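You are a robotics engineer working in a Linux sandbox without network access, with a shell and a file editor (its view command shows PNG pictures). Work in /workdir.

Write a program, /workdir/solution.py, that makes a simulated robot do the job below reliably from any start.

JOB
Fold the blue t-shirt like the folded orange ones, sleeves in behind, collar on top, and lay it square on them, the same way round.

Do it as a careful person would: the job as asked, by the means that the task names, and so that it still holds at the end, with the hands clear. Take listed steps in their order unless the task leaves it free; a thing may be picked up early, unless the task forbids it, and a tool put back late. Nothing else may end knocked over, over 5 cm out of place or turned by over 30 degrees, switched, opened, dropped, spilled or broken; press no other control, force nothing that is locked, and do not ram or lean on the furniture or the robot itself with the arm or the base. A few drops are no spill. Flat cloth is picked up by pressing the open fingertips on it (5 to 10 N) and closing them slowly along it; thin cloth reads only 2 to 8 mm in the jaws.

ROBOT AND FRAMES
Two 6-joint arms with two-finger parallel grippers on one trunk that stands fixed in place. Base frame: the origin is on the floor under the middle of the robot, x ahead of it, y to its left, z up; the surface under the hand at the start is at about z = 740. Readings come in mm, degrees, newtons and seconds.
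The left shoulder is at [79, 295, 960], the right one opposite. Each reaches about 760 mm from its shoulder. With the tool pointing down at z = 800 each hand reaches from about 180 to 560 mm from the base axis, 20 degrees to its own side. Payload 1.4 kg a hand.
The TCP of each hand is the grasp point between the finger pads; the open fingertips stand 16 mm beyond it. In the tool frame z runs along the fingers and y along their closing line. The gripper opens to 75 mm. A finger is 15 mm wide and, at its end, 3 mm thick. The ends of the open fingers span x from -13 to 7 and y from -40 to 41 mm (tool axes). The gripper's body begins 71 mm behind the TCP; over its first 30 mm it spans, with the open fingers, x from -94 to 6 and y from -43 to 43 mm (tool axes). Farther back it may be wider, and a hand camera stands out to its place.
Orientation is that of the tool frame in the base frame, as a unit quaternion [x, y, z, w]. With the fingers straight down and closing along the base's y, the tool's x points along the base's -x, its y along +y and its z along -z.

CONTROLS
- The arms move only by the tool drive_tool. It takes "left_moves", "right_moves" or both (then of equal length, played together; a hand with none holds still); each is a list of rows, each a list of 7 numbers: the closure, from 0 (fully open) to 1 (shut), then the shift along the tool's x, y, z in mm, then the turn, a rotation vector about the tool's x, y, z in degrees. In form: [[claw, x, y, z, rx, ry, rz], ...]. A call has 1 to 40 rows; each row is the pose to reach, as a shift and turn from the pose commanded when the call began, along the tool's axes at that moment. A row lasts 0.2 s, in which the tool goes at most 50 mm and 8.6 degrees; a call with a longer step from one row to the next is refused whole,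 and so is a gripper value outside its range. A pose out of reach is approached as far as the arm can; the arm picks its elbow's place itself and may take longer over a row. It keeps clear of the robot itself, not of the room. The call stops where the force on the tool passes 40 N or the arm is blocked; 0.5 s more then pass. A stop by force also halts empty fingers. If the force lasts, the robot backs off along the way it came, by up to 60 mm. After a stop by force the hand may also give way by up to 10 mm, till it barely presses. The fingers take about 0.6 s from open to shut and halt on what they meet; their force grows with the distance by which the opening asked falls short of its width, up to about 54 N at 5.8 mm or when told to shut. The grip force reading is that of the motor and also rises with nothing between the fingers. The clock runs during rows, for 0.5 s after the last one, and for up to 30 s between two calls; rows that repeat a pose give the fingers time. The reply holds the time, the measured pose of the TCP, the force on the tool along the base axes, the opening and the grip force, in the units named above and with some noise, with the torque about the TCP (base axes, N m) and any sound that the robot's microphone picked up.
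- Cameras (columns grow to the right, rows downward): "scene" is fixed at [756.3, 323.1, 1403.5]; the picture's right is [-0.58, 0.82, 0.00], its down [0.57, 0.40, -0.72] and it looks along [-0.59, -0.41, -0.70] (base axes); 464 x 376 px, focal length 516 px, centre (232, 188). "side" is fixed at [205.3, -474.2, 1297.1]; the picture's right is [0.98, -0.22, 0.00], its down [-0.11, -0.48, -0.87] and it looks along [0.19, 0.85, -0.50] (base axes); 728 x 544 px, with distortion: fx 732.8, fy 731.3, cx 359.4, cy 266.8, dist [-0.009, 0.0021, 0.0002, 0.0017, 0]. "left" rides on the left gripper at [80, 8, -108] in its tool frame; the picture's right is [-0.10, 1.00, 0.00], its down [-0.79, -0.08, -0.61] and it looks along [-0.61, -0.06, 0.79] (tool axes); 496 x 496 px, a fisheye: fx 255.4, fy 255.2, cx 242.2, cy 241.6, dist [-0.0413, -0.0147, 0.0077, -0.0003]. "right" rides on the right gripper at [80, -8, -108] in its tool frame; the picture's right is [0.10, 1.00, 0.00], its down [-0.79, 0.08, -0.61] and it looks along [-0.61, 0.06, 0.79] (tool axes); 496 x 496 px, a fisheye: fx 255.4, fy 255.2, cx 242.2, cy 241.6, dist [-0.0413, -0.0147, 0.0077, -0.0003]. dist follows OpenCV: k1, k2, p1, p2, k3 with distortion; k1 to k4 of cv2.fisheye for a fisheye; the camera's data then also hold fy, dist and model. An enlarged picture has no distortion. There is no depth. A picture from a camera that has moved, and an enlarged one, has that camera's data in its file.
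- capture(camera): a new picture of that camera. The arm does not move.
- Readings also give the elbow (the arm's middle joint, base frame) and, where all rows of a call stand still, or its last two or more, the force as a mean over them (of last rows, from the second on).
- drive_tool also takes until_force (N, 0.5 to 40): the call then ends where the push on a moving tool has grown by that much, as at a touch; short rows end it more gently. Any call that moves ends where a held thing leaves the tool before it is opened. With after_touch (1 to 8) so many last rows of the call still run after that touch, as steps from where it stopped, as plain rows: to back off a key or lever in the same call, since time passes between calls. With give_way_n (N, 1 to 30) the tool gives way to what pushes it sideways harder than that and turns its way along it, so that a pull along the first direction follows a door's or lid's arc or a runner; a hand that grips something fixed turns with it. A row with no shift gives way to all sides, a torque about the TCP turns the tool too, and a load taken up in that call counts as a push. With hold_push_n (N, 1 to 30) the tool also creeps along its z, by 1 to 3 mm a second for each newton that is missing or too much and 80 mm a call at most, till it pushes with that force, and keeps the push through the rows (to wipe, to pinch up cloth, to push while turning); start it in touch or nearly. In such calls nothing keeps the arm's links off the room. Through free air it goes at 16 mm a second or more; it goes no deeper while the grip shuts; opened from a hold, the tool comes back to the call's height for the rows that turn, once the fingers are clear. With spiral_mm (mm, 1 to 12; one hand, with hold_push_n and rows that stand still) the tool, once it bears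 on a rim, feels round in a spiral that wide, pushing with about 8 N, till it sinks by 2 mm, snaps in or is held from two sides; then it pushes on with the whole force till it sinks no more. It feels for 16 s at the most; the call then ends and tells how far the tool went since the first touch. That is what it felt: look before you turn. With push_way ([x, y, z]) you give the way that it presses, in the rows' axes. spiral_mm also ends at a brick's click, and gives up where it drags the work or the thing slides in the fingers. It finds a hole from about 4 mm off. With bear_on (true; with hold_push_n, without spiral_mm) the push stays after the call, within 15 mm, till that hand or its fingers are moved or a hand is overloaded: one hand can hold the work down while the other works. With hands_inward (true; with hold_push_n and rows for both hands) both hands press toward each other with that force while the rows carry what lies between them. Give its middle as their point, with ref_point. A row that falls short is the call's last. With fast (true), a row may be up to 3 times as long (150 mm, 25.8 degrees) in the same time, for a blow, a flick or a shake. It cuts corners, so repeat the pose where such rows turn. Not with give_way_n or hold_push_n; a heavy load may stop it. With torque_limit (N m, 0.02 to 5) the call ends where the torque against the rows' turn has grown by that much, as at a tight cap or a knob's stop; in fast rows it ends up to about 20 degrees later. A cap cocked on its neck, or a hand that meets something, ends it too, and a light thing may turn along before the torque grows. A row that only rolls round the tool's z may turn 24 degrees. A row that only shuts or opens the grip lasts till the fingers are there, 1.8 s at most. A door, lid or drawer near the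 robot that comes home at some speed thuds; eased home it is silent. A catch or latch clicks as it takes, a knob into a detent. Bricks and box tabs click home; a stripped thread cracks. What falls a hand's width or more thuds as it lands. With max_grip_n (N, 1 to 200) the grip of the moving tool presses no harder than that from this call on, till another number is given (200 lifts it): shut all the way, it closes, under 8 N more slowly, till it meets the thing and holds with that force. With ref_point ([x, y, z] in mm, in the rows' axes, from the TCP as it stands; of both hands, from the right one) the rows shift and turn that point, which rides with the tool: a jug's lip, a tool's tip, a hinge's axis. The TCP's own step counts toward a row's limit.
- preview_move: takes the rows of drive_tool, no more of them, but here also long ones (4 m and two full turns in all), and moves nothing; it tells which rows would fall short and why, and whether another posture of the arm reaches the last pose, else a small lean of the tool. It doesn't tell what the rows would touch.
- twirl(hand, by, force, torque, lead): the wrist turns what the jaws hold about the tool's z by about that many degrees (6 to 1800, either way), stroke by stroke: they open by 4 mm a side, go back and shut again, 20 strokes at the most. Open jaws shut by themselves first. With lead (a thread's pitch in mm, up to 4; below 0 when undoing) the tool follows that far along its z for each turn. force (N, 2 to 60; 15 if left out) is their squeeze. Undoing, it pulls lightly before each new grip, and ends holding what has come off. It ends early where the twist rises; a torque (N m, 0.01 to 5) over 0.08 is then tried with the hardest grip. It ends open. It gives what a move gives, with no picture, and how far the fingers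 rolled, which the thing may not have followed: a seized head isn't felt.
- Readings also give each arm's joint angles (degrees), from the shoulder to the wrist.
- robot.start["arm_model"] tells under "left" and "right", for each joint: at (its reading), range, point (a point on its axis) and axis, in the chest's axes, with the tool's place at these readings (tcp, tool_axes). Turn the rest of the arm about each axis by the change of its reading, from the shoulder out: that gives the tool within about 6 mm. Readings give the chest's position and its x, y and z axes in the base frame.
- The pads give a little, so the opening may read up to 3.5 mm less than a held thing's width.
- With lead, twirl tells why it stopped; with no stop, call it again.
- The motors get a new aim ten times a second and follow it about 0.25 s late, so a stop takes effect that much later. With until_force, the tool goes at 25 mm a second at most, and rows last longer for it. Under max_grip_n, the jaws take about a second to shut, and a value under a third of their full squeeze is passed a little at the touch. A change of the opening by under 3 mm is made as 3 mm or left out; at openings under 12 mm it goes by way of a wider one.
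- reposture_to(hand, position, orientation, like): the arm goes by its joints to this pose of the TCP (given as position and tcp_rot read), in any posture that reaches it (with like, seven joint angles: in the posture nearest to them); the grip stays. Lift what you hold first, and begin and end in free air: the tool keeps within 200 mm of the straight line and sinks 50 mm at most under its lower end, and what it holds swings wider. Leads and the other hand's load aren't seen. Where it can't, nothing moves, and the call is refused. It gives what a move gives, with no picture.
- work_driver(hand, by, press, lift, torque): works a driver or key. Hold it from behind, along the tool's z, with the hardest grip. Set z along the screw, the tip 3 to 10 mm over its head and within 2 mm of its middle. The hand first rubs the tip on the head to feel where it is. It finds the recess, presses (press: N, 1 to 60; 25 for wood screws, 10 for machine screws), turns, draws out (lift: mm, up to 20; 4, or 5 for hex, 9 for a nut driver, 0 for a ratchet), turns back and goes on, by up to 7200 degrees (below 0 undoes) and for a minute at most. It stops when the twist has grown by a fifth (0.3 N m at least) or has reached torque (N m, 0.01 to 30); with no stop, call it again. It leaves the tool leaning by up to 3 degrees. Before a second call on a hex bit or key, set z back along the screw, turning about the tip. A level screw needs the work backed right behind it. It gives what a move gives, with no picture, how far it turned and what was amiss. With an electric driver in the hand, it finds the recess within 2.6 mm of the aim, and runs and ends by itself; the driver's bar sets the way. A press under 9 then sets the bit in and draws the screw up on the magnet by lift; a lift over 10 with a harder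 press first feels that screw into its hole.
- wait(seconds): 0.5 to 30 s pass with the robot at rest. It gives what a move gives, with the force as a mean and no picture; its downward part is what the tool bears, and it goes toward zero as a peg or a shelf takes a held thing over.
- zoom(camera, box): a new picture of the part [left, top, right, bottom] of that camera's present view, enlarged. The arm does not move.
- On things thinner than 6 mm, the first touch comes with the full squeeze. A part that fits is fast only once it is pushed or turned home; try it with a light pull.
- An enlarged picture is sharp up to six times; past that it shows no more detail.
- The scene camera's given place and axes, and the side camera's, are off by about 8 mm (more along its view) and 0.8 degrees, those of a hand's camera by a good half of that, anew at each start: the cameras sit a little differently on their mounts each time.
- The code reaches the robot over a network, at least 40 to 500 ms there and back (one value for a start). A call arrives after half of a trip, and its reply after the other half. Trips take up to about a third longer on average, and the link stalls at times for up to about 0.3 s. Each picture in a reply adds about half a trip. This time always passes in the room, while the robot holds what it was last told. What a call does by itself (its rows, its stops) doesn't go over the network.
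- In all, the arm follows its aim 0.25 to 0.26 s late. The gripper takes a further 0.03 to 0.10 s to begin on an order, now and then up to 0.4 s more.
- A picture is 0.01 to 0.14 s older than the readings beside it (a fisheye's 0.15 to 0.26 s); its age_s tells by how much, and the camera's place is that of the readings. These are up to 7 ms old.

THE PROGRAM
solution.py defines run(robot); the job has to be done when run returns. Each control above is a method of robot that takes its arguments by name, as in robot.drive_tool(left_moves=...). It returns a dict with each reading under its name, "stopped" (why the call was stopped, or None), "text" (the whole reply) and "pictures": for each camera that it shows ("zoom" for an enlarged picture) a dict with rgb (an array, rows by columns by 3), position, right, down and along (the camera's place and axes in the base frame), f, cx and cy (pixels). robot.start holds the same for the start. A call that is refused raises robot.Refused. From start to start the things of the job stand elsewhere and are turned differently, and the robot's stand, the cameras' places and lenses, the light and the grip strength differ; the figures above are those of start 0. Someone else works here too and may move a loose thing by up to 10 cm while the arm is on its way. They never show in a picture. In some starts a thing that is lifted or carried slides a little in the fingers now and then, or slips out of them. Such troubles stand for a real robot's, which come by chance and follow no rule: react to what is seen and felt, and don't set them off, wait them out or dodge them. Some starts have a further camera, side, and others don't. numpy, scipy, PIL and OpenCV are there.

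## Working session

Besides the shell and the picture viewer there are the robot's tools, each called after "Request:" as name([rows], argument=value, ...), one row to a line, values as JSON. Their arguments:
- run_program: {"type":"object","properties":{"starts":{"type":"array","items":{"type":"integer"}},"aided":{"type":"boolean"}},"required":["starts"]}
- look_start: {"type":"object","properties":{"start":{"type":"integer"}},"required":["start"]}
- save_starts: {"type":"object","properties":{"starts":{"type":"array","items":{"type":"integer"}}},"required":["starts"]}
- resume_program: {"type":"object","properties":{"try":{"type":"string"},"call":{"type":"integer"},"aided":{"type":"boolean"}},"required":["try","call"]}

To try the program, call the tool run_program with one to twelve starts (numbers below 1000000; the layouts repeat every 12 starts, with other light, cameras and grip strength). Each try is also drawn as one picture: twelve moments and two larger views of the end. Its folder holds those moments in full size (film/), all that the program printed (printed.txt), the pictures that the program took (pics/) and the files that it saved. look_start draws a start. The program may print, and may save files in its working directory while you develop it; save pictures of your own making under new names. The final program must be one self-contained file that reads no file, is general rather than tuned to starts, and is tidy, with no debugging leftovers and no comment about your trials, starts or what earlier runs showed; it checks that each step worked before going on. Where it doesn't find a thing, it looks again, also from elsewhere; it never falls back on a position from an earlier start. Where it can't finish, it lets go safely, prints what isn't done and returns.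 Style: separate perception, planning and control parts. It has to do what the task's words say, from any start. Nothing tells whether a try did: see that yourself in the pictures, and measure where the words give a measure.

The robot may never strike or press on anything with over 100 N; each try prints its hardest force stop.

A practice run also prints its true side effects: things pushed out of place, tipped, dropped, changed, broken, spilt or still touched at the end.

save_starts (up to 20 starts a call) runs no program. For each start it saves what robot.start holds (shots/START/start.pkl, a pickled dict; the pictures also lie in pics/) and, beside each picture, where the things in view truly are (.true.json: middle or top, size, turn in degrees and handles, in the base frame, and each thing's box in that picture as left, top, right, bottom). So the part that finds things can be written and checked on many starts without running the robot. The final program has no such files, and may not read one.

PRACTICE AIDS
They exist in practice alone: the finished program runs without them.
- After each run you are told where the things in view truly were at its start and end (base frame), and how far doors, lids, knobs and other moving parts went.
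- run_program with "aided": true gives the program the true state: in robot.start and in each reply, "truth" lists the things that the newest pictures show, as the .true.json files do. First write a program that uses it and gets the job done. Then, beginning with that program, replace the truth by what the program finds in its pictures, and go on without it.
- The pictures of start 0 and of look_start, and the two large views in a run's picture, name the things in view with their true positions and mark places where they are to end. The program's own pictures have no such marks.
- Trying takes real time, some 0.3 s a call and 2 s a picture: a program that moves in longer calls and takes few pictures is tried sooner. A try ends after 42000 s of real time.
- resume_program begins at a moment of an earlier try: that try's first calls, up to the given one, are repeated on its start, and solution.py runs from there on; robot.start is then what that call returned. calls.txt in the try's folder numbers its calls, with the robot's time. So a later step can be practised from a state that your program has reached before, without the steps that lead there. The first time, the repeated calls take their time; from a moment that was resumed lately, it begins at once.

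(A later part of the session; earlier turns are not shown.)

```bash
cd /workdir; cat src/h_job.py src/e_legs.py
```

```text
# ======================================================================================
# The job. Each step looks whether the one before it worked, acts, and names the step that follows.
# ======================================================================================

MAX_STEPS = 22


class Job:
    def __init__(self, robot):
        self.calibration = Calibration(robot.start)
        self.arms = Arms(robot, self.calibration)
        self.space = self.arms.space
        self.planner = self.laid = self.pile_home = self.stacked = None
        self.whereabouts = np.array([450.0, 0.0])
        self.kinds = []

    def do(self):
        self.get_bearings()
        self.go_on(self.spread)

    def go_on(self, step):
        failures = 0
        for _ in range(MAX_STEPS):
            try:
                step, failures = step(), 0
            except (Failure, self.arms.robot.Refused) as trouble:
                print(f"{step.__name__}: {trouble}")
                self.set_down()
                failures += 1
                if failures > 1:
                    step = self.spread
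            if step is None:
                return
        raise Failure("the shirt is not folded and stacked")

    # ---- Looking ----

    def take_pictures(self, poses):
        with self.arms.route() as route:
            route.move({hand: poses.get(hand, survey_pose(hand, self.whereabouts)) for hand in HANDS}, QUICK)
            route.pause(2)
        return [self.arms.picture(hand) for hand in poses]

    def sweep(self):
        return [picture for joints in SWEEP
                for picture in self.take_pictures({hand: pose_at(hand, np.array(joints, float)) for hand in HANDS})]

    def search(self, colour, heights, pictures=None):
        """Roughly where the garment of this colour is, from the picture of a sweep that shows the most of it."""
        surveys = [Survey([picture], self.calibration.table, colour, heights) for picture in pictures or self.sweep()]
        found = [survey for survey in surveys if survey.found]
        if not found:
            raise Failure(f"nothing {colour.__name__} is on the table")
        return np.median([survey.centre for survey in found], axis=0)

    def get_bearings(self):
        pictures = self.sweep()
        if self.calibration.fit(pictures) < 0.6 and self.calibration.fit(self.sweep()) < 0.4:
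            raise Failure("the table's edges are not clear")
        self.arms.take_bearings()
        pictures = [self.calibration.locate(picture) for picture in pictures]
        self.whereabouts = self.search(Picture.blue, FLAT, pictures)
        self.look_at_pile(self.search(Picture.orange, PILED, pictures))

    def survey(self, poses, colour, heights):
        pictures = self.take_pictures(poses)
        survey = Survey(pictures, self.calibration.table, colour, heights)
        if survey.found:
            outline = at_height(survey.outline, heights[-1])
            pictures = [self.arms.picture(picture.hand, picture.box_around(outline)) for picture in pictures]
            survey = Survey(pictures, self.calibration.table, colour, heights)
        return survey

    def overlook(self, place):
        near = min(HANDS, key=lambda hand: norm(place - shoulder(hand)[:2]))
        return {near: overlook_pose(self.space, near, place)}

    def look_at_pile(self, place):
        for _ in range(3):
            survey = self.survey(self.overlook(place), Picture.orange, PILED)
            if survey.found and survey.face_up and not survey.cut_off:
                known = self.space.pile
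                self.space.pile = Rectangle.around(survey.outline).facing(survey.centre - survey.print_centre)
                if not known or norm(known.centre - self.space.pile.centre) > 20:
                    self.planner = Planner(self.space)
                return
            place = survey.centre if survey.found else self.search(Picture.orange, PILED)
        raise Failure("the pile of orange shirts was not found")

    def look_at_shirt(self, heights=FLAT):
        for attempt in range(3):
            poses = {} if heights == STACKED else {hand: survey_pose(hand, self.whereabouts) for hand in HANDS}
            if attempt == 1 or not poses:
                poses.update(self.overlook(self.whereabouts))
            survey = self.survey(poses, Picture.blue, heights)
            self.whereabouts = survey.centre if survey.found else self.search(Picture.blue, FLAT)
            if survey.found and (attempt == 2 or not survey.cut_off):
                return survey
        raise Failure("the blue shirt was not found")

    # ---- Handling ----

    def pinch(self, poses, width, slide=(0.0, 0.0)):
        with self.arms.route() as route:
            add_pinch(route, poses, width, slide)
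        if not all(self.arms.holds_cloth(hand) for hand in poses):
            raise Failure("a pinch came up empty")

    def pull_taut(self, span, height):
        """Spread the hands till they lag behind their aim; returns the length of the cloth between them."""
        gap = span.gap
        while span.gap - gap < 24 and span.gap < 600:
            span = span.moved(wider=55)
            try:
                with self.arms.route() as route:
                    route.move(span.poses(self.space, height), BRISK)
                    route.pause(1)
            except Unreachable:
                break
            gap = norm(self.arms.pose("left")[:3] - self.arms.pose("right")[:3])
        return gap - 8

    def tow(self, tow):
        self.pinch({tow.hand: tow.pose}, NARROW, -(GRIP - 3) * heading(tow.stops[0][2]))
        with self.arms.route() as route:
            add_tow(route, tow.hand, tow.stops)
        self.whereabouts = tow.stops[-1][0] - 100 * heading(tow.stops[-1][2])

    def shove(self, shove):
        """Feel for the table beside the pile, then push along it."""
        hand = shove.pusher.hand
        with self.arms.route() as route:
            add_probe(route, hand, backed(shove.poses[0]), shove.pusher.width)
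        self.space.pile = None
        try:
            with self.arms.route(np.clip(self.arms.pose(hand)[2] - TABLE_Z, -14, 3) - 1) as route:
                add_shove(route, hand, shove.poses)
        finally:
            self.space.pile = shove.end

    def set_down(self):
        """After a mishap: lay on the table whatever still hangs from a hand, open the jaws and lift them."""
        for _ in range(3):
            self.arms.take_bearings()
            holding = [hand for hand in HANDS if self.arms.holds_cloth(hand) and self.arms.pose(hand)[2] > TABLE_Z + 100]
            try:
                with self.arms.route() as route:
                    route.jaws([hand for hand in HANDS if hand not in holding], OPENING)
                    route.pause(2)
                    if holding:
                        add_lowering(route, holding[-1], self.planner.home)
                        self.whereabouts = self.planner.home.span.moved(150).middle
                    route.move({hand: lifted(route.end(hand), max(TABLE_Z + 130 - route.end(hand)[2], 0)) for hand in HANDS}, BRISK)
                return
            except Failure as trouble:
                print(f"letting go: {trouble}")
        self.arms.open_jaws()

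    # ---- Steps ----

    def spread(self, survey=None):
        """Hang the shirt from both hands, shake it and lay it out; from a fold line, this makes the first long fold."""
        lie = Lie(survey or self.look_at_shirt())
        holds = list(outline_holds(lie.survey, self.laid))
        if lie.known:
            holds += [*lengthwise_holds(lie), *corner_holds(lie)]
        holds.sort(key=lambda hold: hold.cost + 0.5 * self.kinds[-4:].count(hold.kind) * (hold.kind != "outline"))
        hold, poses, lay, collar = self.planner.spreading(lie, holds, self.arms.row)
        self.kinds.append(hold.kind)
        self.laid = None
        self.pinch(poses, hold.width)
        hanging, height = lay.span.moved(0.45 * lay.travel, -12), hold.hang + 70
        with self.arms.route() as route:
            add_lift(route, 80)
            add_carry(route, hanging, height, QUICK)
        if hold.slack:
            hanging = replace(hanging, gap=self.pull_taut(hanging, height) - 10)
            found = self.planner.lay(hold, hanging.gap + 10, np.sign(lay.travel), collar)
            lay = replace(found, span=replace(found.span, yaws=lay.span.yaws, limit=lay.span.limit))
        with self.arms.route() as route:
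            route.move(hanging.poses(self.space, height), BRISK)
            add_shakes(route, hanging, height)
            add_lay(route, lay.span, lay.travel, hold.hang, 8 if hold.lengthwise else 13)
        self.laid, self.whereabouts = lay.span, lay.span.moved(0.45 * lay.travel).middle
        return self.tuck if collar else self.spread

    def tuck(self):
        """Fold the second side in behind, which leaves a strip."""
        survey = self.look_at_shirt()
        fold = second_fold(Lie(survey))
        if fold is None:
            return self.spread(survey)
        poses, way = self.planner.tucking(*fold)
        self.laid = None
        self.pinch(poses, NARROW, GRIP * fold[1])
        with self.arms.route() as route:
            add_tuck(route, Span.held_by(poses), way)
        return self.halve

    def halve(self):
        """Lift the strip by its middle and lay it with the lower half underneath."""
        survey = self.look_at_shirt(FOLDED)
        strip = survey.face_up and survey.box(survey.print_centre - survey.centre)
        if not strip or not is_neat(survey, strip, (440, 505), (170, 232), 18):
            return self.spread(survey)
        spots = across_spots(survey, strip, strip.local(survey.outline)[:, 0].max() - FOLDED_LENGTH)
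        plan = self.planner.halving(Span.between(*spots), strip.width + 15, self.arms.row)
        if not plan:
            self.tow(self.planner.haul(strip, (0, 180), lambda moved: self.planner.halving_cost(moved.centre, moved.angle)))
            return self.halve
        poses, lay = plan
        self.pinch(poses, NARROW)
        with self.arms.route() as route:
            add_halving(route, lay)
        self.whereabouts = lay.span.moved(HALF_HANG / 2).middle
        return self.stack

    def stack(self):
        """Push the pile to where both hands reach over it, and lay the folded shirt on it."""
        survey = self.look_at_shirt(FOLDED)
        packet = survey.face_up and survey.frame(survey.centre - survey.print_centre)
        if not packet or not is_neat(survey, packet, (205, 280), (175, 260), 30):
            return self.spread(survey)
        for _ in range(8):
            self.look_at_pile(self.space.pile.centre)
            if self.planner.stacking_cost(self.space.pile) <= STACKING_COST:
                break
            self.pile_home = self.pile_home or self.space.pile
            shoves = self.planner.berthing(self.space.pile, self.pile_home, packet)
            if not shoves:
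                break
            self.shove(shoves[0])
        poses = self.planner.stacking(packet, across_spots(survey, packet, GRIP + 3 - packet.length / 2))
        self.pinch(poses, NARROW, (GRIP - 3) * packet.along)
        poses = {hand: self.arms.pose(hand) for hand in HANDS}
        with self.arms.route() as route:
            add_stacking(route, Span.held_by(poses), *self.planner.pile_lay(packet, poses))
        return self.inspect

    def look_at_stack(self):
        """See the shirt on the pile; the pile under it has moved as the shirt has."""
        self.whereabouts = self.space.pile.centre
        packet = self.look_at_shirt(STACKED).frame(self.space.pile.along)
        self.stacked = self.stacked or (self.space.pile, packet)
        self.space.pile = self.stacked[0].carried(self.stacked[1], packet)
        return packet

    def inspect(self):
        self.look_at_stack()
        shoves = self.pile_home and PileMover(self.calibration).homing(self.space.pile, self.pile_home)[1]
        if not shoves:
            return None
        self.shove(shoves[0])
        return self.inspect


def is_neat(survey, box, lengths, widths, ragged):
    return (lengths[0] < box.length < lengths[1] and widths[0] < box.width < widths[1]
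            and box.outside(survey.outline).max() < ragged)


def run(robot):
    job = Job(robot)
    try:
        job.do()
        print("The blue shirt lies folded on the pile.")
    except (Failure, robot.Refused) as trouble:
        job.set_down()
        print(f"Not done: {trouble}")


# ======================================================================================
# Planning: the legs of looking, pinching, carrying and letting go
# ======================================================================================

QUICK, BRISK, GENTLE, CREEP = 470.0, 235.0, 120.0, 47.0  # mm per second
WIDE, NARROW = 75.0, 55.0  # openings for pinching a corner and a fold
GRIP = NARROW / 2  # cloth that a pinch takes up on either side
RUN_UP = 32.0  # how far from the pile a pushing hand comes down
TAUT = 10.0  # by so much the soft arms are told to spread beyond the cloth between them
FOLDED_LENGTH = 241.0
HALF_HANG = FOLDED_LENGTH - GRIP
SWEEP = [(25, -15, 80, 85, 90, 0), (5, -10, 85, 80, 70, 35), (10, 30, 60, 72, 90, -35), (-10, 15, 95, 55, 110, 0),
         (-60, -14, 85, 85, 90, -15), (35, 5, 85, 78, 100, 20)]  # joint angles from which to see the whole table


def survey_pose(hand, target):
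    """High up and tipped so that the hand's camera has a clear view of the table toward `target`."""
    turn = min(-SIDE[hand] * outward(hand, target), 34.0)
    return pose_at(hand, np.array([turn, -16.0, 85.0, 85.0, 90.0, 0.0]))


def parked(hand):
    """Out of the other arm's way."""
    return survey_pose(hand, shoulder(hand)[:2] + heading(15 * SIDE[hand]))


def overlook_pose(space, hand, target):
    """The pose from which the hand's camera sees all round `target` clear of the fingers, and most steeply."""
    way = outward(hand, target)
    radii, heights, tilts = (a.ravel() for a in np.meshgrid(np.arange(150, 620, 25), np.arange(180, 470, 40),
                                                            np.arange(0, 61, 10)))
    poses = sloping(hand, at_height(shoulder(hand)[:2] + radii[:, None] * heading(way), heights), way, tilts, 0)
    (seat, lens), axes = space.calibration.mounts[hand], axes_of(poses)
    lenses = (poses[:, :3] + axes @ seat)[:, None]
    rays = at_height(Rectangle(target, way, 350, 350).corners(), PILE_HEIGHT) - lenses
    seen = rays @ axes @ lens
    down = np.degrees(np.arctan2(seen[..., 1], seen[..., 2]))
    at_shelf = lenses + rays * (SHELF_HIGH[2] - lenses[..., 2:]) / rays[..., 2:]
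    behind_shelf = np.minimum(SHELF_HIGH - at_shelf, at_shelf - SHELF_LOW)[..., :2].min(-1)
    costs = (np.maximum(abs(down + 28) - 20, 0).max(1) + 10 * unit(rays.mean(1))[:, 2]
             + np.maximum(behind_shelf, 0).max(1) / 4 + np.maximum(6 - space.room(hand, poses)[0].min(-1), 0) ** 2)
    return poses[costs.argmin()]


@dataclass
class Span:
    """The line between the hands, or many such: its middle, the way it faces, its length and the hands' yaws on it."""
    middle: np.ndarray
    angle: float
    gap: float
    yaws: tuple = (0.0, 0.0)
    limit: float = 105.0  # how far a hand's yaw follows the line, from the way its arm points
    floor: float = 0.0  # the height of what lies under it
    tilts: tuple = (0.0, 0.0)  # of the hands, as they pinched

    @classmethod
    def between(cls, left, right):
        return cls((left + right) / 2, bearing(left - right) - 90, norm(left - right))

    @classmethod
    def held_by(cls, poses):
        span = cls.between(*(poses[hand][:2] for hand in HANDS))
        return replace(span, yaws=tuple(poses[hand][YAW] - span.angle for hand in HANDS),
                       tilts=tuple(poses[hand][TILT] for hand in HANDS))

    def place(self, hand, ahead=0.0):
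        out = heading(self.angle)
        return self.middle + ahead * out + SIDE[hand] * self.gap / 2 * left_of(out)

    def moved(self, ahead=0.0, wider=0.0):
        return replace(self, middle=self.middle + ahead * heading(self.angle), gap=self.gap + wider)

    def pick(self, index):
        return replace(self, middle=self.middle[index], angle=self.angle[index])

    def poses(self, space, height):
        places = [self.place(hand) for hand in HANDS]
        yaws = [natural_yaw(hand, place, self.angle + yaw, self.limit) for hand, place, yaw in zip(HANDS, places, self.yaws)]
        if self.gap < CLOSE_GAP:
            return space.settle_both(places, self.floor + height, yaws, self.tilts)
        return {hand: space.settle(hand, place, self.floor + height, yaw) for hand, place, yaw in zip(HANDS, places, yaws)}


def withdrawn(hand, pose, rise):
    """Higher by `rise`, and nearer to the shoulder if the arm is stretched."""
    out = pose[:2] - shoulder(hand)[:2]
    return pose + np.r_[-unit(out) * np.clip(norm(out) - 480, 0, rise), rise, 0, 0, 0]


def add_touch(route, poses, width, hover=100.0):
    """Down onto the cloth with open jaws, and press."""
    route.jaws(poses, width)
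    route.move({hand: lifted(pose, hover) for hand, pose in poses.items()}, QUICK)
    route.move({hand: lifted(pose, 30) for hand, pose in poses.items()}, BRISK)
    route.move(poses, CREEP, exact=True)
    for share in (0.5, 1.0):
        route.jaws(poses, width, share * PINCH_FORCE)
        route.pause(1)


def add_pinch(route, poses, width, slide=(0.0, 0.0)):
    """Press and shut, sliding by `slide` to end at the poses. A hand that reaches over the other comes down first."""
    slide = np.r_[slide, 0, 0, 0, 0]
    starts = {hand: pose - slide for hand, pose in poses.items()}
    if len(poses) > 1 and arms_gap(*(route.space.room(hand, starts[hand])[1] for hand in HANDS)) < 45:
        near, far = sorted(HANDS, key=lambda hand: poses[hand][0])
        aside = starts[near] + [-10, 120 * SIDE[near], 0, 0, 0, 0]
        route.jaws(HANDS, width)
        route.move({near: lifted(aside, 130), far: lifted(starts[far], 150)}, QUICK)
        route.move({near: lifted(aside, 60), far: lifted(starts[far], 100)}, BRISK)
        add_touch(route, {far: starts[far]}, width)
        add_touch(route, {near: starts[near]}, width, 45.0)
    else:
        add_touch(route, starts, width)
    for step in range(5):
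        route.jaws(poses, width * (1 - step / 4), PINCH_FORCE + 0.5 * (step % 2))
        route.move({hand: pose + slide * min(step + 1, 4) / 4 for hand, pose in starts.items()}, exact=True)
    route.pause(1)
    route.jaws(poses, 0.0)


def add_lift(route, height):
    """Straight up with what both hands have pinched."""
    route.shift(HANDS, [0, 0, 60], BRISK)
    held = replace(Span.held_by({hand: route.end(hand) for hand in HANDS}), limit=180.0)
    route.move(held.moved(wider=-4).poses(route.space, height), BRISK)


def add_carry(route, span, height, speed):
    """Bring what both hands have lifted to `span`, turning it on the way."""
    start, low = Span.held_by({hand: route.end(hand) for hand in HANDS}), route.end("left")[2] - TABLE_Z
    end = Span.held_by(span.poses(route.space, height))
    turn = wrap(end.angle - start.angle)
    rolls = np.add(end.yaws, end.angle) - np.add(start.yaws, start.angle) - turn
    for share in (0.25, 0.5, 0.75, 1.0):
        now = Span(start.middle + share * (span.middle - start.middle), start.angle + share * turn,
                   span.gap, start.yaws + share * rolls, 180.0, 0.0, start.tilts + share * np.subtract(end.tilts, start.tilts))
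        route.move(now.poses(route.space, low + (span.floor + height - low) * min(1.5 * share, 1)), speed)


def add_shakes(route, span, height, count=2):
    here = span.poses(route.space, height)
    for ahead in (55, -55) * count:
        route.move({hand: placed(here[hand], span.place(hand, ahead), height) for hand in HANDS}, 600.0)


def add_lay(route, span, travel, hang, rest, clearance=40.0):
    """Let the hanging cloth's end touch down `travel` ahead of `span`, draw it out from there and let go."""
    way = np.sign(travel)
    route.move(span.moved(travel).poses(route.space, hang + clearance), 1.5 * BRISK)
    route.pause(2)
    for ahead, height, speed in ((travel, hang, 200), (travel - 80 * way, hang - 50, 200), (55 * way, 50, 215), (0, rest, GENTLE)):
        route.move(span.moved(ahead).poses(route.space, height), speed)
    add_release(route, HANDS, -way * heading(span.angle))


def add_tuck(route, span, way):
    """Raise the pinched fold toward the body, which lies `way` of it, till the wing hangs; then lay it on the wing."""
    for ahead, height, speed in ((23, 75, BRISK), (73, 140, BRISK), (148, 170, BRISK), (148, 170, 0), (148, 130, BRISK),
                                 (48, 48, 190), (-2, 10, GENTLE)):
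        if speed:
            route.move(span.moved(way * ahead, 12).poses(route.space, height), speed)
        else:
            route.pause(2)
    add_release(route, HANDS, -way * heading(span.angle))


def add_halving(route, lay):
    """Lift the strip by its middle and lay it down doubled."""
    add_lift(route, HALF_HANG - 10)
    add_carry(route, lay.span.moved(lay.travel, -6), HALF_HANG + 40, BRISK)
    add_lay(route, lay.span, lay.travel, HALF_HANG, 15)


def add_stacking(route, held, lay, hang):
    """Peel the folded shirt off the table by its fold, and lay it on the pile, its collar first."""
    for ahead, height in ((15, 55), (70, 130), (130, hang - 15)):
        route.move(held.moved(ahead, TAUT).poses(route.space, height), BRISK)
    add_carry(route, lay.span.moved(lay.travel - 20), hang + 25, BRISK)
    add_lay(route, lay.span, lay.travel, hang, 15, 15)


def backed(pose):
    """The pose of a shoving hand before it meets the pile."""
    return pose + np.concatenate([RUN_UP * heading(pose[..., YAW]), 0 * pose[..., 2:]], -1)


def add_probe(route, hand, pose, width):
    """One hand comes down beside the pile and presses on the table."""
    route.jaws([hand], width)
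    route.move({hand: route.space.settle(hand, pose[:2], 130, pose[YAW]), OTHER[hand]: parked(OTHER[hand])}, QUICK)
    add_touch(route, {hand: pose}, width, 45.0)


def add_shove(route, hand, poses):
    """The fingers skim the table, push the pile's lowest shirt through the poses and draw back."""
    route.move({hand: backed(poses[0])}, CREEP, exact=True)
    for pose in poses:
        route.move({hand: pose}, 70.0, exact=True)
    route.pause(2)
    last = backed(poses[-1]) + [0, 0, 0, 0, 6, 0]
    route.move({hand: lifted(last, 10)}, GENTLE)
    route.move({hand: route.space.settle(hand, last[:2], 130, last[YAW])}, BRISK)


def add_tow(route, hand, stops):
    """Draw the pinched edge through `stops`, each a place, a height and the way in which the edge then leads."""
    yaw = route.end(hand)[YAW] - stops[0][2]
    for place, height, way in stops[1:]:
        route.move({hand: route.space.settle(hand, place, height, natural_yaw(hand, place, yaw + way, 105))}, 140.0)
    add_release(route, [hand], heading(stops[-1][2]))


def add_release(route, hands, away, width=40.0, sweep=35.0):
    """Open so that the inner finger stays put, and stroke the held edge down with it."""
    for opening, slide in ((0.0, width / 4), (width / 2, width / 4), (width, 0.0)):
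        route.jaws(hands, opening)
        route.shift(hands, np.r_[slide * away, 0])
    route.shift(hands, np.r_[sweep * away, 0], 2 * CREEP)
    route.shift(hands, [0, 0, 30], BRISK)
    route.move({hand: withdrawn(hand, route.end(hand), 60) for hand in hands}, 1.5 * BRISK)


def add_lowering(route, hand, lay):
    """One hand, alone with the hanging shirt, draws it down onto the table."""
    route.jaws([OTHER[hand]], OPENING)
    route.move({OTHER[hand]: parked(OTHER[hand])}, QUICK)
    span = replace(lay.span, gap=150.0)
    for share, height, speed in ((0.6, 480, BRISK), (0.8, 420, BRISK), (0.2, 60, BRISK), (0.1, 25, GENTLE)):
        place = span.place(hand, share * lay.travel)
        route.move({hand: route.space.settle(hand, place, height, natural_yaw(hand, place, route.end(hand)[YAW], 45))}, speed)
    route.jaws([hand], OPENING)
    route.pause(2)
```

```bash
cd /workdir; cat src/c_survey.py src/c_tshirt.py; cat dev/trial.py
```

```text
# ======================================================================================
# Perception: garments seen from above
# ======================================================================================

CELL = 2.5
PILE_HEIGHT = 41.0
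# Heights above the table between which a garment's edge is widest.
FLAT, FOLDED, PILED, STACKED = (5.0,), (6.0, 14.0), (12.0, 32.0), (PILE_HEIGHT + 6.0, PILE_HEIGHT + 14.0)


def resample(loop, step):
    """Points at even steps along a closed outline."""
    loop = np.vstack([loop, loop[:1]])
    length = np.r_[0.0, np.cumsum(norm(np.diff(loop, axis=0)))]
    places = np.linspace(0, length[-1], max(int(length[-1] / step), 8), endpoint=False)
    return np.stack([np.interp(places, length, loop[:, k]) for k in range(2)], 1)


def polygon_area(loop):
    return 0.5 * (left_of(loop) * np.roll(loop, -1, 0)).sum()


class Shape:
    """A patch on a grid that tells how far any point lies outside it; negative inside."""

    def __init__(self, grid, mask):
        self.grid = grid
        self.distance = grid.cell * np.where(mask, 0.5 - ndimage.distance_transform_edt(mask),
                                             ndimage.distance_transform_edt(~mask) - 0.5)

    def outside(self, points):
        cells = self.grid.to_cells(np.reshape(points, (-1, 2)))
        found = ndimage.map_coordinates(self.distance, cells.T[::-1], order=1, mode="nearest")
        return found.reshape(np.shape(points)[:-1])

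    def stretch(self, point, way):
        """From where to where the line through `point` runs over the patch; nothing if it misses."""
        steps = np.arange(-650.0, 650.0)
        inside = steps[self.outside(point + steps[:, None] * way) < 0]
        return inside[[0, -1]] if len(inside) else np.zeros(2)


@dataclass
class Corner:
    """A place where the cloth's outline juts out."""
    tip: np.ndarray
    inward: np.ndarray
    sharpness: float


class Survey:
    """What several pictures together show of the garment of one colour."""

    def __init__(self, pictures, table, colour, heights):
        corners = table.corners()
        self.grid = grid = Grid(np.maximum(corners.min(0) - 60, [-250, -1100]),
                                np.minimum(corners.max(0) + 60, [1100, 1100]), CELL)
        covered, bare, yellow = np.zeros((3, *grid.shape))
        for picture in pictures:
            cloth = colour(picture)
            printed = picture.print_on(cloth)
            cloth = ndimage.binary_fill_holes(shrink(grow(picture.to_blurred_edge(cloth) | printed, 3), 3))
            hidden = grow(shrink((picture.robot() | picture.white()) & ~cloth, 2), 4)
            for height in heights:
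                pixels = grid.pixels(picture, TABLE_Z + height)
                covered += sample(cloth, pixels) > 0.5
                bare += sample(~cloth & ~hidden, pixels) > 0.5
            yellow += sample(printed, pixels) > 0.5
        mask = (covered > 0) & (bare == 0) & (table.outside(grid.points) < (50 if heights == FLAT else 0))
        self._describe(ndimage.binary_fill_holes(largest_patch(grow(shrink(mask, 1), 1))), yellow > 0)
        self.cut_off = (grow(self.mask, 2) & (covered + bare == 0)).sum() > 20

    def _describe(self, mask, yellow):
        self.mask, printed = mask, mask & yellow
        self.area, self.print_area = mask.sum() * CELL ** 2, printed.sum() * CELL ** 2
        self.print_centre = self.grid.points[printed].mean(0) if printed.any() else None
        self.found = self.area > 8000
        if self.found:
            outline = self.grid.to_world(outer_contour(mask))
            outline = resample(ndimage.gaussian_filter1d(outline, 1.0, axis=0, mode="wrap"), 4.0)
            self.outline = outline if polygon_area(outline) > 0 else outline[::-1]
            self.centre = self.grid.points[mask].mean(0)
            self.shape = Shape(self.grid, mask)

    @property
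    def face_up(self):
        return self.print_area > 2500

    def corners(self, span=10):
        ahead = unit(np.roll(self.outline, -span, 0) - self.outline)
        behind = unit(self.outline - np.roll(self.outline, span, 0))
        turn = np.degrees(np.arctan2((left_of(behind) * ahead).sum(1), (behind * ahead).sum(1)))
        peaks = (turn > 30) & (turn == ndimage.maximum_filter1d(turn, 2 * span - 3, mode="wrap"))
        return [Corner(self.outline[i], unit(ahead[i] - behind[i]), turn[i]) for i in np.nonzero(peaks)[0]]

    def box(self, up):
        """The rectangle that follows the outline most closely, its length running toward `up`."""
        rough = Rectangle.around(self.outline).facing(up)
        x = least_squares(lambda x: Rectangle(x[:2], *x[2:]).outside(self.outline),
                          np.r_[rough.centre, rough.angle, rough.length - 5, rough.width - 5],
                          loss="soft_l1", f_scale=3.0).x
        return Rectangle(x[:2], *x[2:])

    def frame(self, up):
        """That rectangle, drawn out to the tips of the collar."""
        box = self.box(up)
        low, high = -box.length / 2, box.local(self.outline)[:, 0].max()
        return Rectangle(box.point((low + high) / 2, 0), box.angle, high - low, box.width)


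# The shirt spread out, in its own axes: u runs across it, v from the hem to the collar.
HEM_CORNER, ARMPIT, CUFF, SLEEVE_TIP = (171.0, 0.0), (171.0, 278.0), (207.0, 288.0), (257.0, 363.0)
SHOULDER, COLLAR_SIDE, NAPE, PRINT = (163.0, 424.0), (52.0, 467.0), (30.0, 455.0), (0.0, 305.0)
HALF_SHIRT = np.array([HEM_CORNER, ARMPIT, CUFF, SLEEVE_TIP, SHOULDER, COLLAR_SIDE, NAPE])
SHIRT = np.vstack([HALF_SHIRT, HALF_SHIRT[::-1] * [-1, 1]])
SHIRT_MIDDLE = np.array([0.0, 240.0])


def filled(grid, *polygons):
    image = np.zeros(grid.shape, np.uint8)
    for polygon in polygons:
        cv2.fillPoly(image, [np.round(grid.to_cells(polygon) * 16).astype(np.int32)], 1, shift=4)
    return image > 0


@dataclass
class Spread:
    """The shirt lying flat, its middle at `origin` and its collar toward `angle`."""
    origin: np.ndarray
    angle: float
    score: float = 0.0

    @property
    def up(self):
        return heading(self.angle)

    @property
    def across(self):
        return -left_of(self.up)

    def on_table(self, own):
        return self.origin + (np.asarray(own, float) - SHIRT_MIDDLE) @ np.array([self.across, self.up])

    def own(self, points):
        return SHIRT_MIDDLE + (points - self.origin) @ np.array([self.across, self.up]).T


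SHIRT_GRID = Grid((-600, -400), (600, 900), CELL)


def fit_spread(survey):
    """The flat shirt that covers the cloth and shares the most of its outline."""
    shirt = Shape(SHIRT_GRID, filled(SHIRT_GRID, SHIRT))
    rim, outline = resample(SHIRT, 10.0), survey.outline[::3]
    field, stamp = Grid(survey.centre - 560, survey.centre + 560, 8.0), Grid((-340, -340), (348, 348), 8.0)
    distance = survey.shape.outside(field.points)
    near, edge = np.exp(-(distance / 12) ** 2).astype(np.float32), (abs(distance) < 4).astype(np.float32)
    guesses = []
    for angle in range(0, 360, 5):
        beyond = shirt.outside(Spread(np.zeros(2), angle).own(stamp.points))
        gain = cv2.matchTemplate(near, (abs(beyond) < 4).astype(np.float32), cv2.TM_CCORR)
        loss = cv2.matchTemplate(edge, np.clip(beyond / 20 - 0.5, 0, 1.5).astype(np.float32), cv2.TM_CCORR)
        _, score, _, cell = cv2.minMaxLoc(gain - loss)
        guesses.append(Spread(field.to_world(cell) + 340, angle, score))
    scores = np.array([guess.score for guess in guesses])
    peaks = [g for g, top in zip(guesses, ndimage.maximum_filter1d(scores, 5, mode="wrap")) if g.score == top]

    def misses(x):
        spread = Spread(x[:2], x[2])
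        return survey.shape.outside(spread.on_table(rim)), np.maximum(shirt.outside(spread.own(outline)), 0)

    fits = []
    for guess in sorted(peaks, key=lambda guess: -guess.score)[:6]:
        x = least_squares(lambda x: np.concatenate(misses(x)), np.r_[guess.origin, guess.angle], loss="arctan",
                          f_scale=9.0, x_scale=[4, 4, 1], max_nfev=20).x
        off_rim, uncovered = misses(x)
        spread = Spread(x[:2], x[2], 10.0 * np.exp(-(off_rim / 8) ** 2).sum()
                        - 12.0 * np.clip(uncovered / 20 - 0.5, 0, 1.5).sum())
        if survey.print_area > 2000:
            spread.score -= 6.0 * np.clip(norm(spread.on_table(PRINT) - survey.print_centre) - 25, 0, 80)
        fits.append(spread)
    return max(fits, key=lambda spread: spread.score)


def top_edge(u):
    return np.interp(abs(u), *np.array([NAPE, COLLAR_SIDE, SHOULDER, SLEEVE_TIP]).T)


class Lie:
    """How the shirt lies: the flat shirt that fits it best, and where the cloth falls short of that."""

    def __init__(self, survey):
        self.survey, self.spread = survey, fit_spread(survey)
        self.known = self.spread.score > 400

    def miss(self, own):
        """How far these points of the flat shirt lie outside the cloth."""
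        return self.survey.shape.outside(self.spread.on_table(own))

    def line(self, hem, top):
        """Where the line from u = `hem` on the hem to u = `top` on the top edge truly ends, and how far off."""
        ends = self.spread.on_table([(hem, 0.0), (top, top_edge(top))])
        way = unit(ends[1] - ends[0])
        found = ends[0] + self.survey.shape.stretch(ends[0], way)[:, None] * way
        return found, norm(found - ends)

    def wing(self, side):
        """The share of the sleeve and flank on this side that lies spread out."""
        wing = SHIRT_GRID.points[filled(SHIRT_GRID, SHIRT) & (side * SHIRT_GRID.points[..., 0] > 115)]
        return np.mean(self.miss(wing[::7]) < 5)

    def panel_flaw(self, low, high):
        """By how much the hem or the top edge is out of place between u = `low` and u = `high`."""
        u = np.linspace(low, high, 25)
        return max(np.percentile(abs(self.miss(np.c_[u, v])), 90) for v in (0 * u, top_edge(u)))
"""dev wrapper: runs the job with logs, drawings and saved states"""
from dbg import *
import sol
from sol import *
from kit import mine
def mosaic(pictures,centre,z,half=380,cell=1.5):
    g=Grid(centre-half,centre+half,cell);best=np.full(g.shape,-1e9);im=np.zeros((*g.shape,3),np.float32)
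    for p in pictures:
        px=g.pixels(p,z);ok=sample(~grow(shrink(p.robot(),2),4),px)>.9
        w=np.where(ok,-norm(g.points-p.position[:2])*(1 if p.fisheye is not None else .3),-1e8);u=w>best;im[u]=sample(p.rgb,px)[u];best[u]=w[u]
    im=np.clip(im*1.25,0,255).astype(np.uint8)[...,::-1].transpose(1,0,2)[::-1,::-1].copy()
    return im,lambda P:np.round(g.shape[0]-1-g.to_cells(np.asarray(P)[...,:2])[...,::-1]).astype(np.int32)
def slim(p): return dict(hand=p.hand,joints=p.joints,rgb=p.rgb,cx=p.centre[0],cy=p.centre[1],f=p.focal[0],fy=p.focal[1],dist=p.fisheye,model='fisheye' if p.fisheye is not None else '',position=p.position,axes=p.axes)
def fat(d):
    p=Picture(d['hand'],d,d['joints']);p.position,p.axes=d['position'],d['axes'];return p
def f0(x): return np.round(x).astype(int).tolist()
def rect(r): return f'c{f0(r.centre)} a{r.angle:.1f} L{r.length:.0f} W{r.width:.0f}'
class View:
    "the newest top view, drawn on as plans are made"
    im=None
    @classmethod
    def save(c):
        if c.im is not None: cv2.imwrite(c.name,c.im)
    @classmethod
    def poly(c,P,col=(0,0,255),closed=True):
        if c.im is not None: cv2.polylines(c.im,[c.T(P)],closed,col,1);c.save()
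    @classmethod
    def mark(c,p,t='',col=(0,255,0)):
        if c.im is not None: q=tuple(c.T(p).tolist());cv2.circle(c.im,q,3,col,-1);cv2.putText(c.im,t,(q[0]+5,q[1]-3),0,.45,col,1);c.save()
    @classmethod
    def text(c,t):
        if c.im is not None: c.line+=16;cv2.putText(c.im,t,(4,c.line),0,.5,(0,0,0),3);cv2.putText(c.im,t,(4,c.line),0,.5,(255,255,255),1);c.save()
_Survey=sol.Survey
class Survey(_Survey):
    def __init__(s,pictures,*a): super().__init__(pictures,*a);s.pictures=pictures
sol.Survey=Survey
def wrapfn(owner,name,after):
    old=getattr(owner,name)
    def new(*a,**k): t=time.time();r=old(*a,**k);after(r,*a,**k);return r
    setattr(owner,name,new)
def said(*a): log('>>',*a)
def _lie(r,s,survey):
    said('lie score',round(s.spread.score),'origin',f0(s.spread.origin),'angle',round(s.spread.angle),'wings',round(s.wing(1),2),round(s.wing(-1),2),'face',survey.face_up);View.poly(s.spread.on_table(SHIRT));View.text(f'fit {s.spread.score:.0f}')
wrapfn(sol.Lie,'__init__',_lie)
def _spreading(r,s,lie,holds,start):
    h,poses,lay,col=r;said('HOLD',h.kind,round(h.cost,1),'rank',[id(x) for x in holds].index(id(h)),'gap',round(norm(h.spots[0]-h.spots[1])),'slack',h.slack,'lay',f0(lay.span.middle),lay.span.angle,round(lay.travel),round(lay.cost,1),col,'| first',[(x.kind,round(float(x.cost),1)) for x in holds[:5]]);View.text(f'{h.kind} {h.cost:.1f} {col or ""} {lay.travel:.0f}')
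wrapfn(sol.Planner,'spreading',_spreading)
wrapfn(sol.Planner,'packet_lay',lambda r,*a:said('packet lay',f0(r.span.middle),r.span.angle,round(r.travel),round(r.cost,1),f0(r.span.yaws)))

wrapfn(_Survey,'box',lambda r,s,up:(said('box',rect(r),'ragged',round(r.outside(s.outline).max()),round(r.outside(s.outline).min())),View.poly(r.corners(),(0,255,255)),View.text(rect(r))))
wrapfn(_Survey,'frame',lambda r,s,up:said('frame',rect(r)))
wrapfn(sol.Planner,'pile_lay',lambda r,*a:said('pile lay',f0(r[0].span.middle),round(float(r[0].span.angle)),round(r[0].span.gap),round(r[1])))
class Trial(Job):
    def __init__(s,robot):
        super().__init__(robot);s.robot=robot;s.k=0;s.step='start'
    def survey(s,poses,colour,heights):
        S=super().survey(poses,colour,heights);s.k+=1;b=blue(s.robot.truth);tag=f'{s.k:02d}_{s.step}_{colour.__name__}'
        pickle.dump(dict(pictures=[slim(p) for p in S.pictures],table=s.calibration.table,heights=heights,truth=s.robot.truth,pile=s.space.pile,laid=s.laid,yaw=bearing(mine(s.calibration,[1,0,0])),call=s.robot.n),open(f'look_{tag}.pkl','wb'))
        small=heights!=FLAT and s.step!='halve'
        View.im,View.T=mosaic(S.pictures,S.centre if S.found else np.array([450,0.]),TABLE_Z+heights[-1],*((200,.8) if small else (375,1.5)));View.name=f'top_{tag}.png';View.line=0;View.text(f's{start_no()} {tag}')
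        if S.found: View.poly(S.outline,(255,255,255))
        if colour is Picture.blue:
            if s.space.pile: View.poly(s.space.pile.corners(),(0,128,255))
            if b and 'own_corners' in b:
                for p,n in zip(b['own_corners']+[b['neck']],['H0','H1','S0','S1','N']): View.mark(mine(s.calibration,p),n,(0,255,255))
        said('LOOK',tag,'area',int(S.area),'print',int(S.print_area),'cut',S.cut_off,'centre',f0(S.centre) if S.found else None,{k:v for k,v in (b or {}).items() if k in('lies_open','top_z')})
        if heights not in(FLAT,FOLDED): said('truth',[(t['name'][:8],f0(mine(s.calibration,t['centre'])),t.get('yaw'),t.get('tilt')) for t in s.robot.seen if 'shirt' in t['name']])
        return S
    def pinch(s,poses,*a):
        for h,p in poses.items(): View.mark(p,h[0].upper())
        try: super().pinch(poses,*a)
        finally: said('pinch',*[(h[0],f0(p[[0,1,3,4]]),'err',f0((s.arms.pose(h)-p)[:3]),s.arms.opening(h)) for h,p in poses.items()])
    def pull_taut(s,span,height): r=super().pull_taut(span,height);said('taut',round(span.gap),'->',round(r));return r
    def tow(s,t):
        said('tow',t.hand,[(f0(p),round(h),round(float(w))) for p,h,w in t.stops]);View.poly(np.array([p for p,_,_ in t.stops]),(0,255,0),False);super().tow(t)
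    def shove(s,t):
        said('shove',t.pusher,'from',rect(s.space.pile),'to',rect(t.end),'goal',rect(t.goal),f0(t.poses[0]),f0(t.poses[-1]));View.poly(t.poses,(0,255,0),False);super().shove(t)
    def look_at_pile(s,*a): super().look_at_pile(*a);said('pile',rect(s.space.pile))
    def set_down(s): said('SET DOWN',traceback.format_exc(limit=-2));super().set_down()
    def store(s,name):
        d={k:v for k,v in s.__dict__.items() if k not in('arms','robot','planner','space','store')};d.update(aims=s.arms.aims,row=s.arms.row,pile=s.space.pile,next=name)
        pickle.dump(d,open(f'state_{s.robot.n:03d}_{name}.pkl','wb'))
def stepper(name):
    def step(s,*a):
        if not a: s.store(name)
        s.step=name;said('STEP',name,'call',s.robot.n,'t',s.arms.reply['time_s']);return getattr(Job,name)(s,*a)
    step.__name__=name;setattr(Trial,name,step)
for n in ('spread','tuck','halve','stack','inspect'): stepper(n)
class Timeout(BaseException): pass
def trial(robot,state=None,limit=7200,cls=None):
    robot=Spy(robot)
    if state: robot.start={**robot.start,'pictures':pickle.load(open('/workdir/shots/0/start.pkl','rb'))['pictures']}
    job=(cls or Trial)(robot);sol.print=lambda *a:said('PRINT',*a);t0=time.time();store=job.store
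    def timed(name):
        store(name)
        if time.time()-t0>limit and name=='spread': raise Timeout
    job.store=timed
    try:
        if state:
            d=pickle.load(open(f'/workdir/runs/{state}.pkl','rb'));job.calibration=job.arms.calibration=job.space.calibration=d.pop('calibration')
            job.arms.aims,job.arms.row,job.space.pile,first=(d.pop(k) for k in('aims','row','pile','next'));job.__dict__.update(d);job.planner=Planner(job.space);robot.n=int(state.split('state_')[1][:3])
            job.go_on(getattr(job,first))
        else: job.do()
        said('DONE')
    except Timeout: said('TIMEOUT')
    except Exception: said('FAILED',traceback.format_exc())
    said('END',robot.truth);print(open('log.txt').read().count('STEP'),'steps',[l for l in open('log.txt') if l.startswith('>> ') and l[3:7] in('DONE','TIME','FAIL')])
_rows=sol.Route.rows
def rows(s):
    try: return _rows(s)
    except Unreachable:
        least,P=s._bend();m=s.space.margins(P);m[~np.array(s.slack).any((1,2))]=9;k,j=np.unravel_index(m.argmin(),m.shape)
        t=f"NO ROOM point {k}/{len(P)} {[h+n for h in 'LR' for n in ('1','2','3','4','5','6','body','below')][j] if j<16 else 'arms'} {least:.1f} {f0(P[k])} from {f0(P[0])} to {f0(P[-1])}"
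        (said if 'runs' in os.getcwd() else print)(t);raise
sol.Route.rows=rows
```

```bash
cd /workdir; cat src/a_base.py src/g_control.py; cat dev/seq.py dev/brief.sh; ls runs | tr '\n' ' '
```

```text
"""Fold the blue t-shirt like the orange ones and lay it square on their pile."""
import contextlib
import functools
import itertools
from dataclasses import dataclass, replace

import cv2
import numpy as np
from scipy import ndimage, sparse
from scipy.optimize import least_squares
from scipy.sparse.linalg import spsolve
from scipy.spatial.transform import Rotation

# Lengths are in mm and angles in degrees, in the base frame, unless said otherwise.
HANDS = ("left", "right")
SIDE = {"left": 1.0, "right": -1.0}
OTHER = {"left": "right", "right": "left"}
TABLE_Z = 740.0


class Failure(Exception):
    """A step of the job could not be done."""


# ======================================================================================
# Geometry and the arm's kinematics
# ======================================================================================

def unit(v):
    v = np.asarray(v, float)
    return v / np.maximum(np.linalg.norm(v, axis=-1, keepdims=True), 1e-9)


def norm(v):
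    return np.linalg.norm(v, axis=-1)


def heading(angle):
    return np.stack([np.cos(np.radians(angle)), np.sin(np.radians(angle))], -1)


def bearing(v):
    v = np.asarray(v)
    return np.degrees(np.arctan2(v[..., 1], v[..., 0]))


def wrap(angle, period=360.0):
    return (angle + period / 2) % period - period / 2


def left_of(v):
    return np.stack([-v[..., 1], v[..., 0]], -1)


def at_height(xy, height):
    """The points that lie `height` above the table at xy."""
    xy = np.asarray(xy, float)
    return np.stack(np.broadcast_arrays(xy[..., 0], xy[..., 1], TABLE_Z + height), -1)


def rot_about(axis, angle):
    i, j = (axis + 1) % 3, (axis + 2) % 3
    matrix = np.zeros(np.shape(angle) + (3, 3))
    matrix[..., axis, axis] = 1.0
    matrix[..., i, i] = matrix[..., j, j] = np.cos(np.radians(angle))
    matrix[..., j, i] = np.sin(np.radians(angle))
    matrix[..., i, j] = -matrix[..., j, i]
    return matrix


rot_x, rot_y, rot_z = (functools.partial(rot_about, axis) for axis in range(3))


def rot_vector(vector):
    return cv2.Rodrigues(np.radians(np.asarray(vector, float)))[0]


def turn_between(first, second):
    """Rotation vector from one orientation to another, in the axes of the first."""
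    return Rotation.from_matrix(first.T @ second).as_rotvec(degrees=True)


TOOL_DOWN = np.diag([-1.0, 1.0, -1.0])
FINGERTIP, OPENING = 16.0, 75.0
LINKS = np.array([[20.0, 0, 0], [0, 0, 264.0], [245.0, 0, 60.0], [0, 0, -74.0], [44.0, 0, 166.3 + FINGERTIP]])
JOINT_LOW = np.array([-148.0, -88.0, 33.0, -88.0, 2.0, -118.0])
JOINT_HIGH = np.array([173.0, 118.0, 175.0, 88.0, 178.0, 118.0])
JOINT_STIFFNESS = np.array([80.0, 80.0, 80.0, 10.0, 10.0, 10.0])  # N m per radian

# A hand's pose is six numbers: the fingertips' place, then `yaw`, `tilt` and `lean`. The fingers
# slope by `tilt` toward `yaw` and close across it; with no `lean` both tips are equally high.
YAW, TILT, LEAN = 3, 4, 5


def shoulder(hand):
    return np.array([60.0, 300.0 * SIDE[hand], 960.0])


def axes_of(pose):
    return rot_z(pose[..., YAW]) @ rot_x(pose[..., LEAN]) @ rot_y(-pose[..., TILT]) @ TOOL_DOWN


def outward(hand, places):
    return bearing(np.asarray(places)[..., :2] - shoulder(hand)[:2])


def natural_yaw(hand, place, yaw, limit=180.0):
    """The yaw, give or take full turns, that is nearest to the way the arm points, and at most `limit` off it."""
    return outward(hand, place) + np.clip(wrap(yaw - outward(hand, place)), -limit, limit)


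def pose_at(hand, q):
    tip, axes = tool_frame(hand, q)
    yaw, lean, tilt = Rotation.from_matrix(axes @ TOOL_DOWN).as_euler("ZXY", degrees=True)
    return np.r_[tip, natural_yaw(hand, tip, yaw), -tilt, lean]


def arm_chain(hand, q):
    """Places of shoulder, elbow, forearm end, wrist and fingertips, and the axes of the links that end there."""
    q = np.moveaxis(q, -1, 0)
    axes = [rot_z(-SIDE[hand] * q[0])]
    for angle in (q[1], q[2] - 90, q[3] - 90):
        axes.append(axes[-1] @ rot_y(angle))
    axes.append(axes[-1] @ rot_x(SIDE[hand] * (q[4] - 90)) @ rot_z(SIDE[hand] * q[5]) @ TOOL_DOWN)
    axes = np.stack(axes, -3)
    return shoulder(hand) + np.cumsum((axes @ LINKS[..., None])[..., 0], -2), axes


def tool_frame(hand, q):
    points, axes = arm_chain(hand, q)
    return points[..., -1, :], axes[..., -1, :, :]


def joints_for(hand, pose):
    """Joint angles that give these poses; where the arm is too short, its elbow is overstretched."""
    axes = axes_of(pose)
    wrist = pose[..., :3] - axes @ LINKS[4] - shoulder(hand)
    azimuth = bearing(wrist)
    m = rot_z(-azimuth) @ axes @ TOOL_DOWN
    pitch = np.arctan2(m[..., 0, 2], m[..., 2, 2])
    out = norm(wrist[..., :2]) - LINKS[0, 0] - LINKS[3, 2] * np.sin(pitch)
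    up = wrist[..., 2] - LINKS[3, 2] * np.cos(pitch)
    upper_arm, forearm = norm(LINKS[1:3])
    cosine = (out ** 2 + up ** 2 - upper_arm ** 2 - forearm ** 2) / (2 * upper_arm * forearm)
    bend = np.arccos(np.clip(cosine, -1, 0.99)) - np.clip(2 * (cosine - 0.99), 0, 1.5)
    lean = np.arctan2(out, up) - np.arctan2(forearm * np.sin(bend), upper_arm + forearm * np.cos(bend))
    elbow = bend + np.arctan2(LINKS[2, 2], LINKS[2, 0])
    swing, roll = -np.arcsin(np.clip(m[..., 1, 2], -1, 1)), np.arctan2(m[..., 1, 0], m[..., 1, 1])
    q = np.degrees(np.stack([-np.radians(azimuth), lean, elbow, pitch - lean - elbow, swing, roll], -1))
    return wrap(q * [SIDE[hand], 1, 1, 1, SIDE[hand], SIDE[hand]] + [0, 0, 0, 180, 90, 0])


def joint_margins(q):
    """How many degrees each joint keeps from its ends, and the elbow from being stretched."""
    return np.minimum(q - JOINT_LOW, JOINT_HIGH - q)


def bent_joints(hand, q, offsets):
    """Where the links stand when the motors read q: off by `offsets` and sagging a little."""
    points, _ = arm_chain(hand, q)
    out = (points - shoulder(hand))[:, :2] @ heading(-SIDE[hand] * q[0])
    wrist_load = out[3:].mean()
    sag = [0.0, 0.5e-3 * (out[1] + 2 * wrist_load - 3 * out[0]),
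           0.7e-3 * (wrist_load - out[1]), 2.0e-3 * (wrist_load - out[2]), 0.0, 0.0]
    return q + offsets + sag


def yielding(hand, q, push):
    """By how much the soft joints must be overdriven for the fingertips to push down with `push` (N)."""
    points, axes = arm_chain(hand, q)
    pitch = axes[..., 0, :, 1]
    turns = np.stack([0 * pitch, pitch, pitch, pitch, SIDE[hand] * axes[..., 3, :, 0],
                      -SIDE[hand] * axes[..., 4, :, 2]], -2)
    levers = points[..., 4:, :] - points[..., [0, 0, 1, 2, 3, 3], :]
    return np.degrees((np.cross(levers, [0, 0, -push]) * turns).sum(-1) / 1000.0 / JOINT_STIFFNESS)


# ======================================================================================
# Control: the arms and their cameras
# ======================================================================================

MAX_ROWS, MAX_CALL_TURN, PLAIN_SHIFT, PLAIN_TURN = 40, 160.0, 49.5, 8.5


class Stopped(Failure):
    """A move did not run to its end."""


class Arms:
    """Plays rows of true poses on the robot, and takes pictures with the hands' cameras."""

    def __init__(self, robot, calibration):
        self.robot, self.calibration = robot, calibration
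        self.space = Space(calibration)
        self.reply = robot.start
        self.aims = [self._read_frame(hand) for hand in HANDS]
        self.take_bearings()

    def _read_frame(self, hand):
        return (np.array(self.reply[hand + "_position"], float),
                Rotation.from_quat(self.reply[hand + "_tcp_rot"]).as_matrix())

    def _read_joints(self, hand):
        return np.delete(np.array(self.reply[hand + "_joint angles"], float), 2)

    def pose(self, hand):
        return self.calibration.true_pose(hand, self._read_joints(hand))

    def opening(self, hand):
        return self.reply[hand + "_grip_width"]

    def holds_cloth(self, hand):
        return 1.2 < self.opening(hand) < 16

    def take_bearings(self):
        """Go on from where the hands truly are."""
        widths = np.array([min(self.opening(hand), OPENING) for hand in HANDS])
        self.row = Row(np.array([self.pose(hand) for hand in HANDS]), widths * (widths > 16), np.zeros(2))

    def picture(self, hand, box=None):
        if box is None:
            data = self.robot.capture(camera=hand)["pictures"][hand]
        else:
            data = self.robot.zoom(camera=hand, box=box)["pictures"]["zoom"]
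        return self.calibration.locate(Picture(hand, data, self._read_joints(hand)))

    @contextlib.contextmanager
    def route(self, rise=0.0):
        """A route from where the hands are, to be filled with legs; it is played, higher by `rise`, as the block ends."""
        route = Route(self.space, self.row)
        yield route
        self.play([replace(row, poses=lifted(row.poses, rise)) for row in route.rows()])

    def open_jaws(self):
        self.reply = self.robot.drive_tool(left_moves=[[0.0] * 7] * 3, right_moves=[[0.0] * 7] * 3)
        self.take_bearings()

    def _aims(self, row):
        """The TCP frames to command so that the soft arms truly stand and push as the row says."""
        aims = []
        for hand, pose, push in zip(HANDS, row.poses, row.pushes):
            joints = joints_for(hand, pose)
            tip, axes = tool_frame(hand, self.calibration.readings_for(hand, joints) + yielding(hand, joints, push))
            aims.append((tip - FINGERTIP * axes[:, 2], axes))
        return aims

    def play(self, rows):
        while rows:
            moves, aims, fast = ([], []), self.aims, False
            for row in rows[:MAX_ROWS]:
                ahead = self._aims(row)
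                turns = [turn_between(old[1], new[1]) for old, new in zip(self.aims, ahead)]
                if norm(np.array(turns)).max() > MAX_CALL_TURN:
                    break
                for i, (place, axes) in enumerate(ahead):
                    origin, frame = self.aims[i]
                    fast |= norm(place - aims[i][0]) > PLAIN_SHIFT or norm(turn_between(aims[i][1], axes)) > PLAIN_TURN
                    moves[i].append(np.r_[1 - row.widths[i] / OPENING, frame.T @ (place - origin), turns[i]].tolist())
                aims = ahead
            self._drive(moves, bool(fast), aims, rows[len(moves[0]) - 1])
            rows = rows[len(moves[0]):]

    def _drive(self, moves, fast, aims, last):
        preview = self.robot.preview_move(left_moves=moves[0], right_moves=moves[1])["text"]
        if "fall short" in preview:
            raise Unreachable(preview)
        self.reply = self.robot.drive_tool(left_moves=moves[0], right_moves=moves[1], fast=fast)
        self.aims, self.row = aims, last
        if self.reply["stopped"] or "out of reach" in self.reply["text"]:
            self.aims = [self._read_frame(hand) for hand in HANDS]
            self.take_bearings()
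            raise Stopped(self.reply["stopped"] or "a hand fell short")
import sys,glob,cv2,numpy as np
# seq.py size cols from run... : one row of top views per run
size,cols,k=map(int,sys.argv[1:4]);rows=[]
for run in sys.argv[4:]:
    ims=[cv2.resize(cv2.imread(f),(size,size),interpolation=cv2.INTER_AREA) for f in sorted(glob.glob(f'/workdir/runs/{run}/top_*blue*'))[k:]]
    if len(sys.argv)>5: ims=ims[:cols]
    while len(ims)%cols or not ims: ims.append(np.zeros((size,size,3),np.uint8))
    rows+=[np.hstack(ims[i:i+cols]) for i in range(0,len(ims),cols)]
cv2.imwrite('/tmp/m.png',np.vstack(rows))
#!/bin/bash
for d in "$@"; do echo "== $d"; grep '^>> \|^PREVIEW\|TEXT\|^[a-zA-Z.]*Error\|^sol\.' $d/log.txt | grep -v '>> END\|>> LOOK\|>> SET DOWN\|^sol\.' | sed 's/^>> //; s/ | first.*//' | cut -c1-${W:-170}; done
003_start0 004_start0 004_start1 004_start10 004_start11 004_start2 004_start3 004_start4 004_start5 004_start6 004_start7 004_start8 004_start9 005_start0 005_start1 005_start10 005_start11 005_start2 005_start3 005_start7 005_start9 006_start0 006_start1 006_start10 006_start11 006_start12 006_start13 006_start14 006_start2 006_start3 006_start6 006_start7 006_start9 007_start9 008_start12 009_start0 009_start1 009_start10 009_start11 009_start12 009_start13 009_start14 009_start2 009_start3 009_start6 009_start7 009_start9 010_start3 011_start3 012_start3 013_start0 013_start1 013_start10 013_start11 013_start2 013_start3 013_start4 013_start5 013_start6 013_start7 013_start8 013_start9 014_start3 015_start3 016_start3 017_start24 017_start25 017_start26 017_start27 017_start28 017_start29 017_start30 017_start31 017_start32 017_start33 017_start34 017_start35 018_start24 018_start25 018_start26 018_start27 018_start28 018_start29 018_start30 018_start31 018_start32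 018_start33 018_start34 018_start35 019_start24 019_start25 019_start26 019_start27 019_start30 019_start31 019_start33 019_start35 020_start33 020_start35 020_start45 020_start47 021_start35 022_start35 023_start35 024_start35 025_start35 026_start35 027_start35 028_start35 
```

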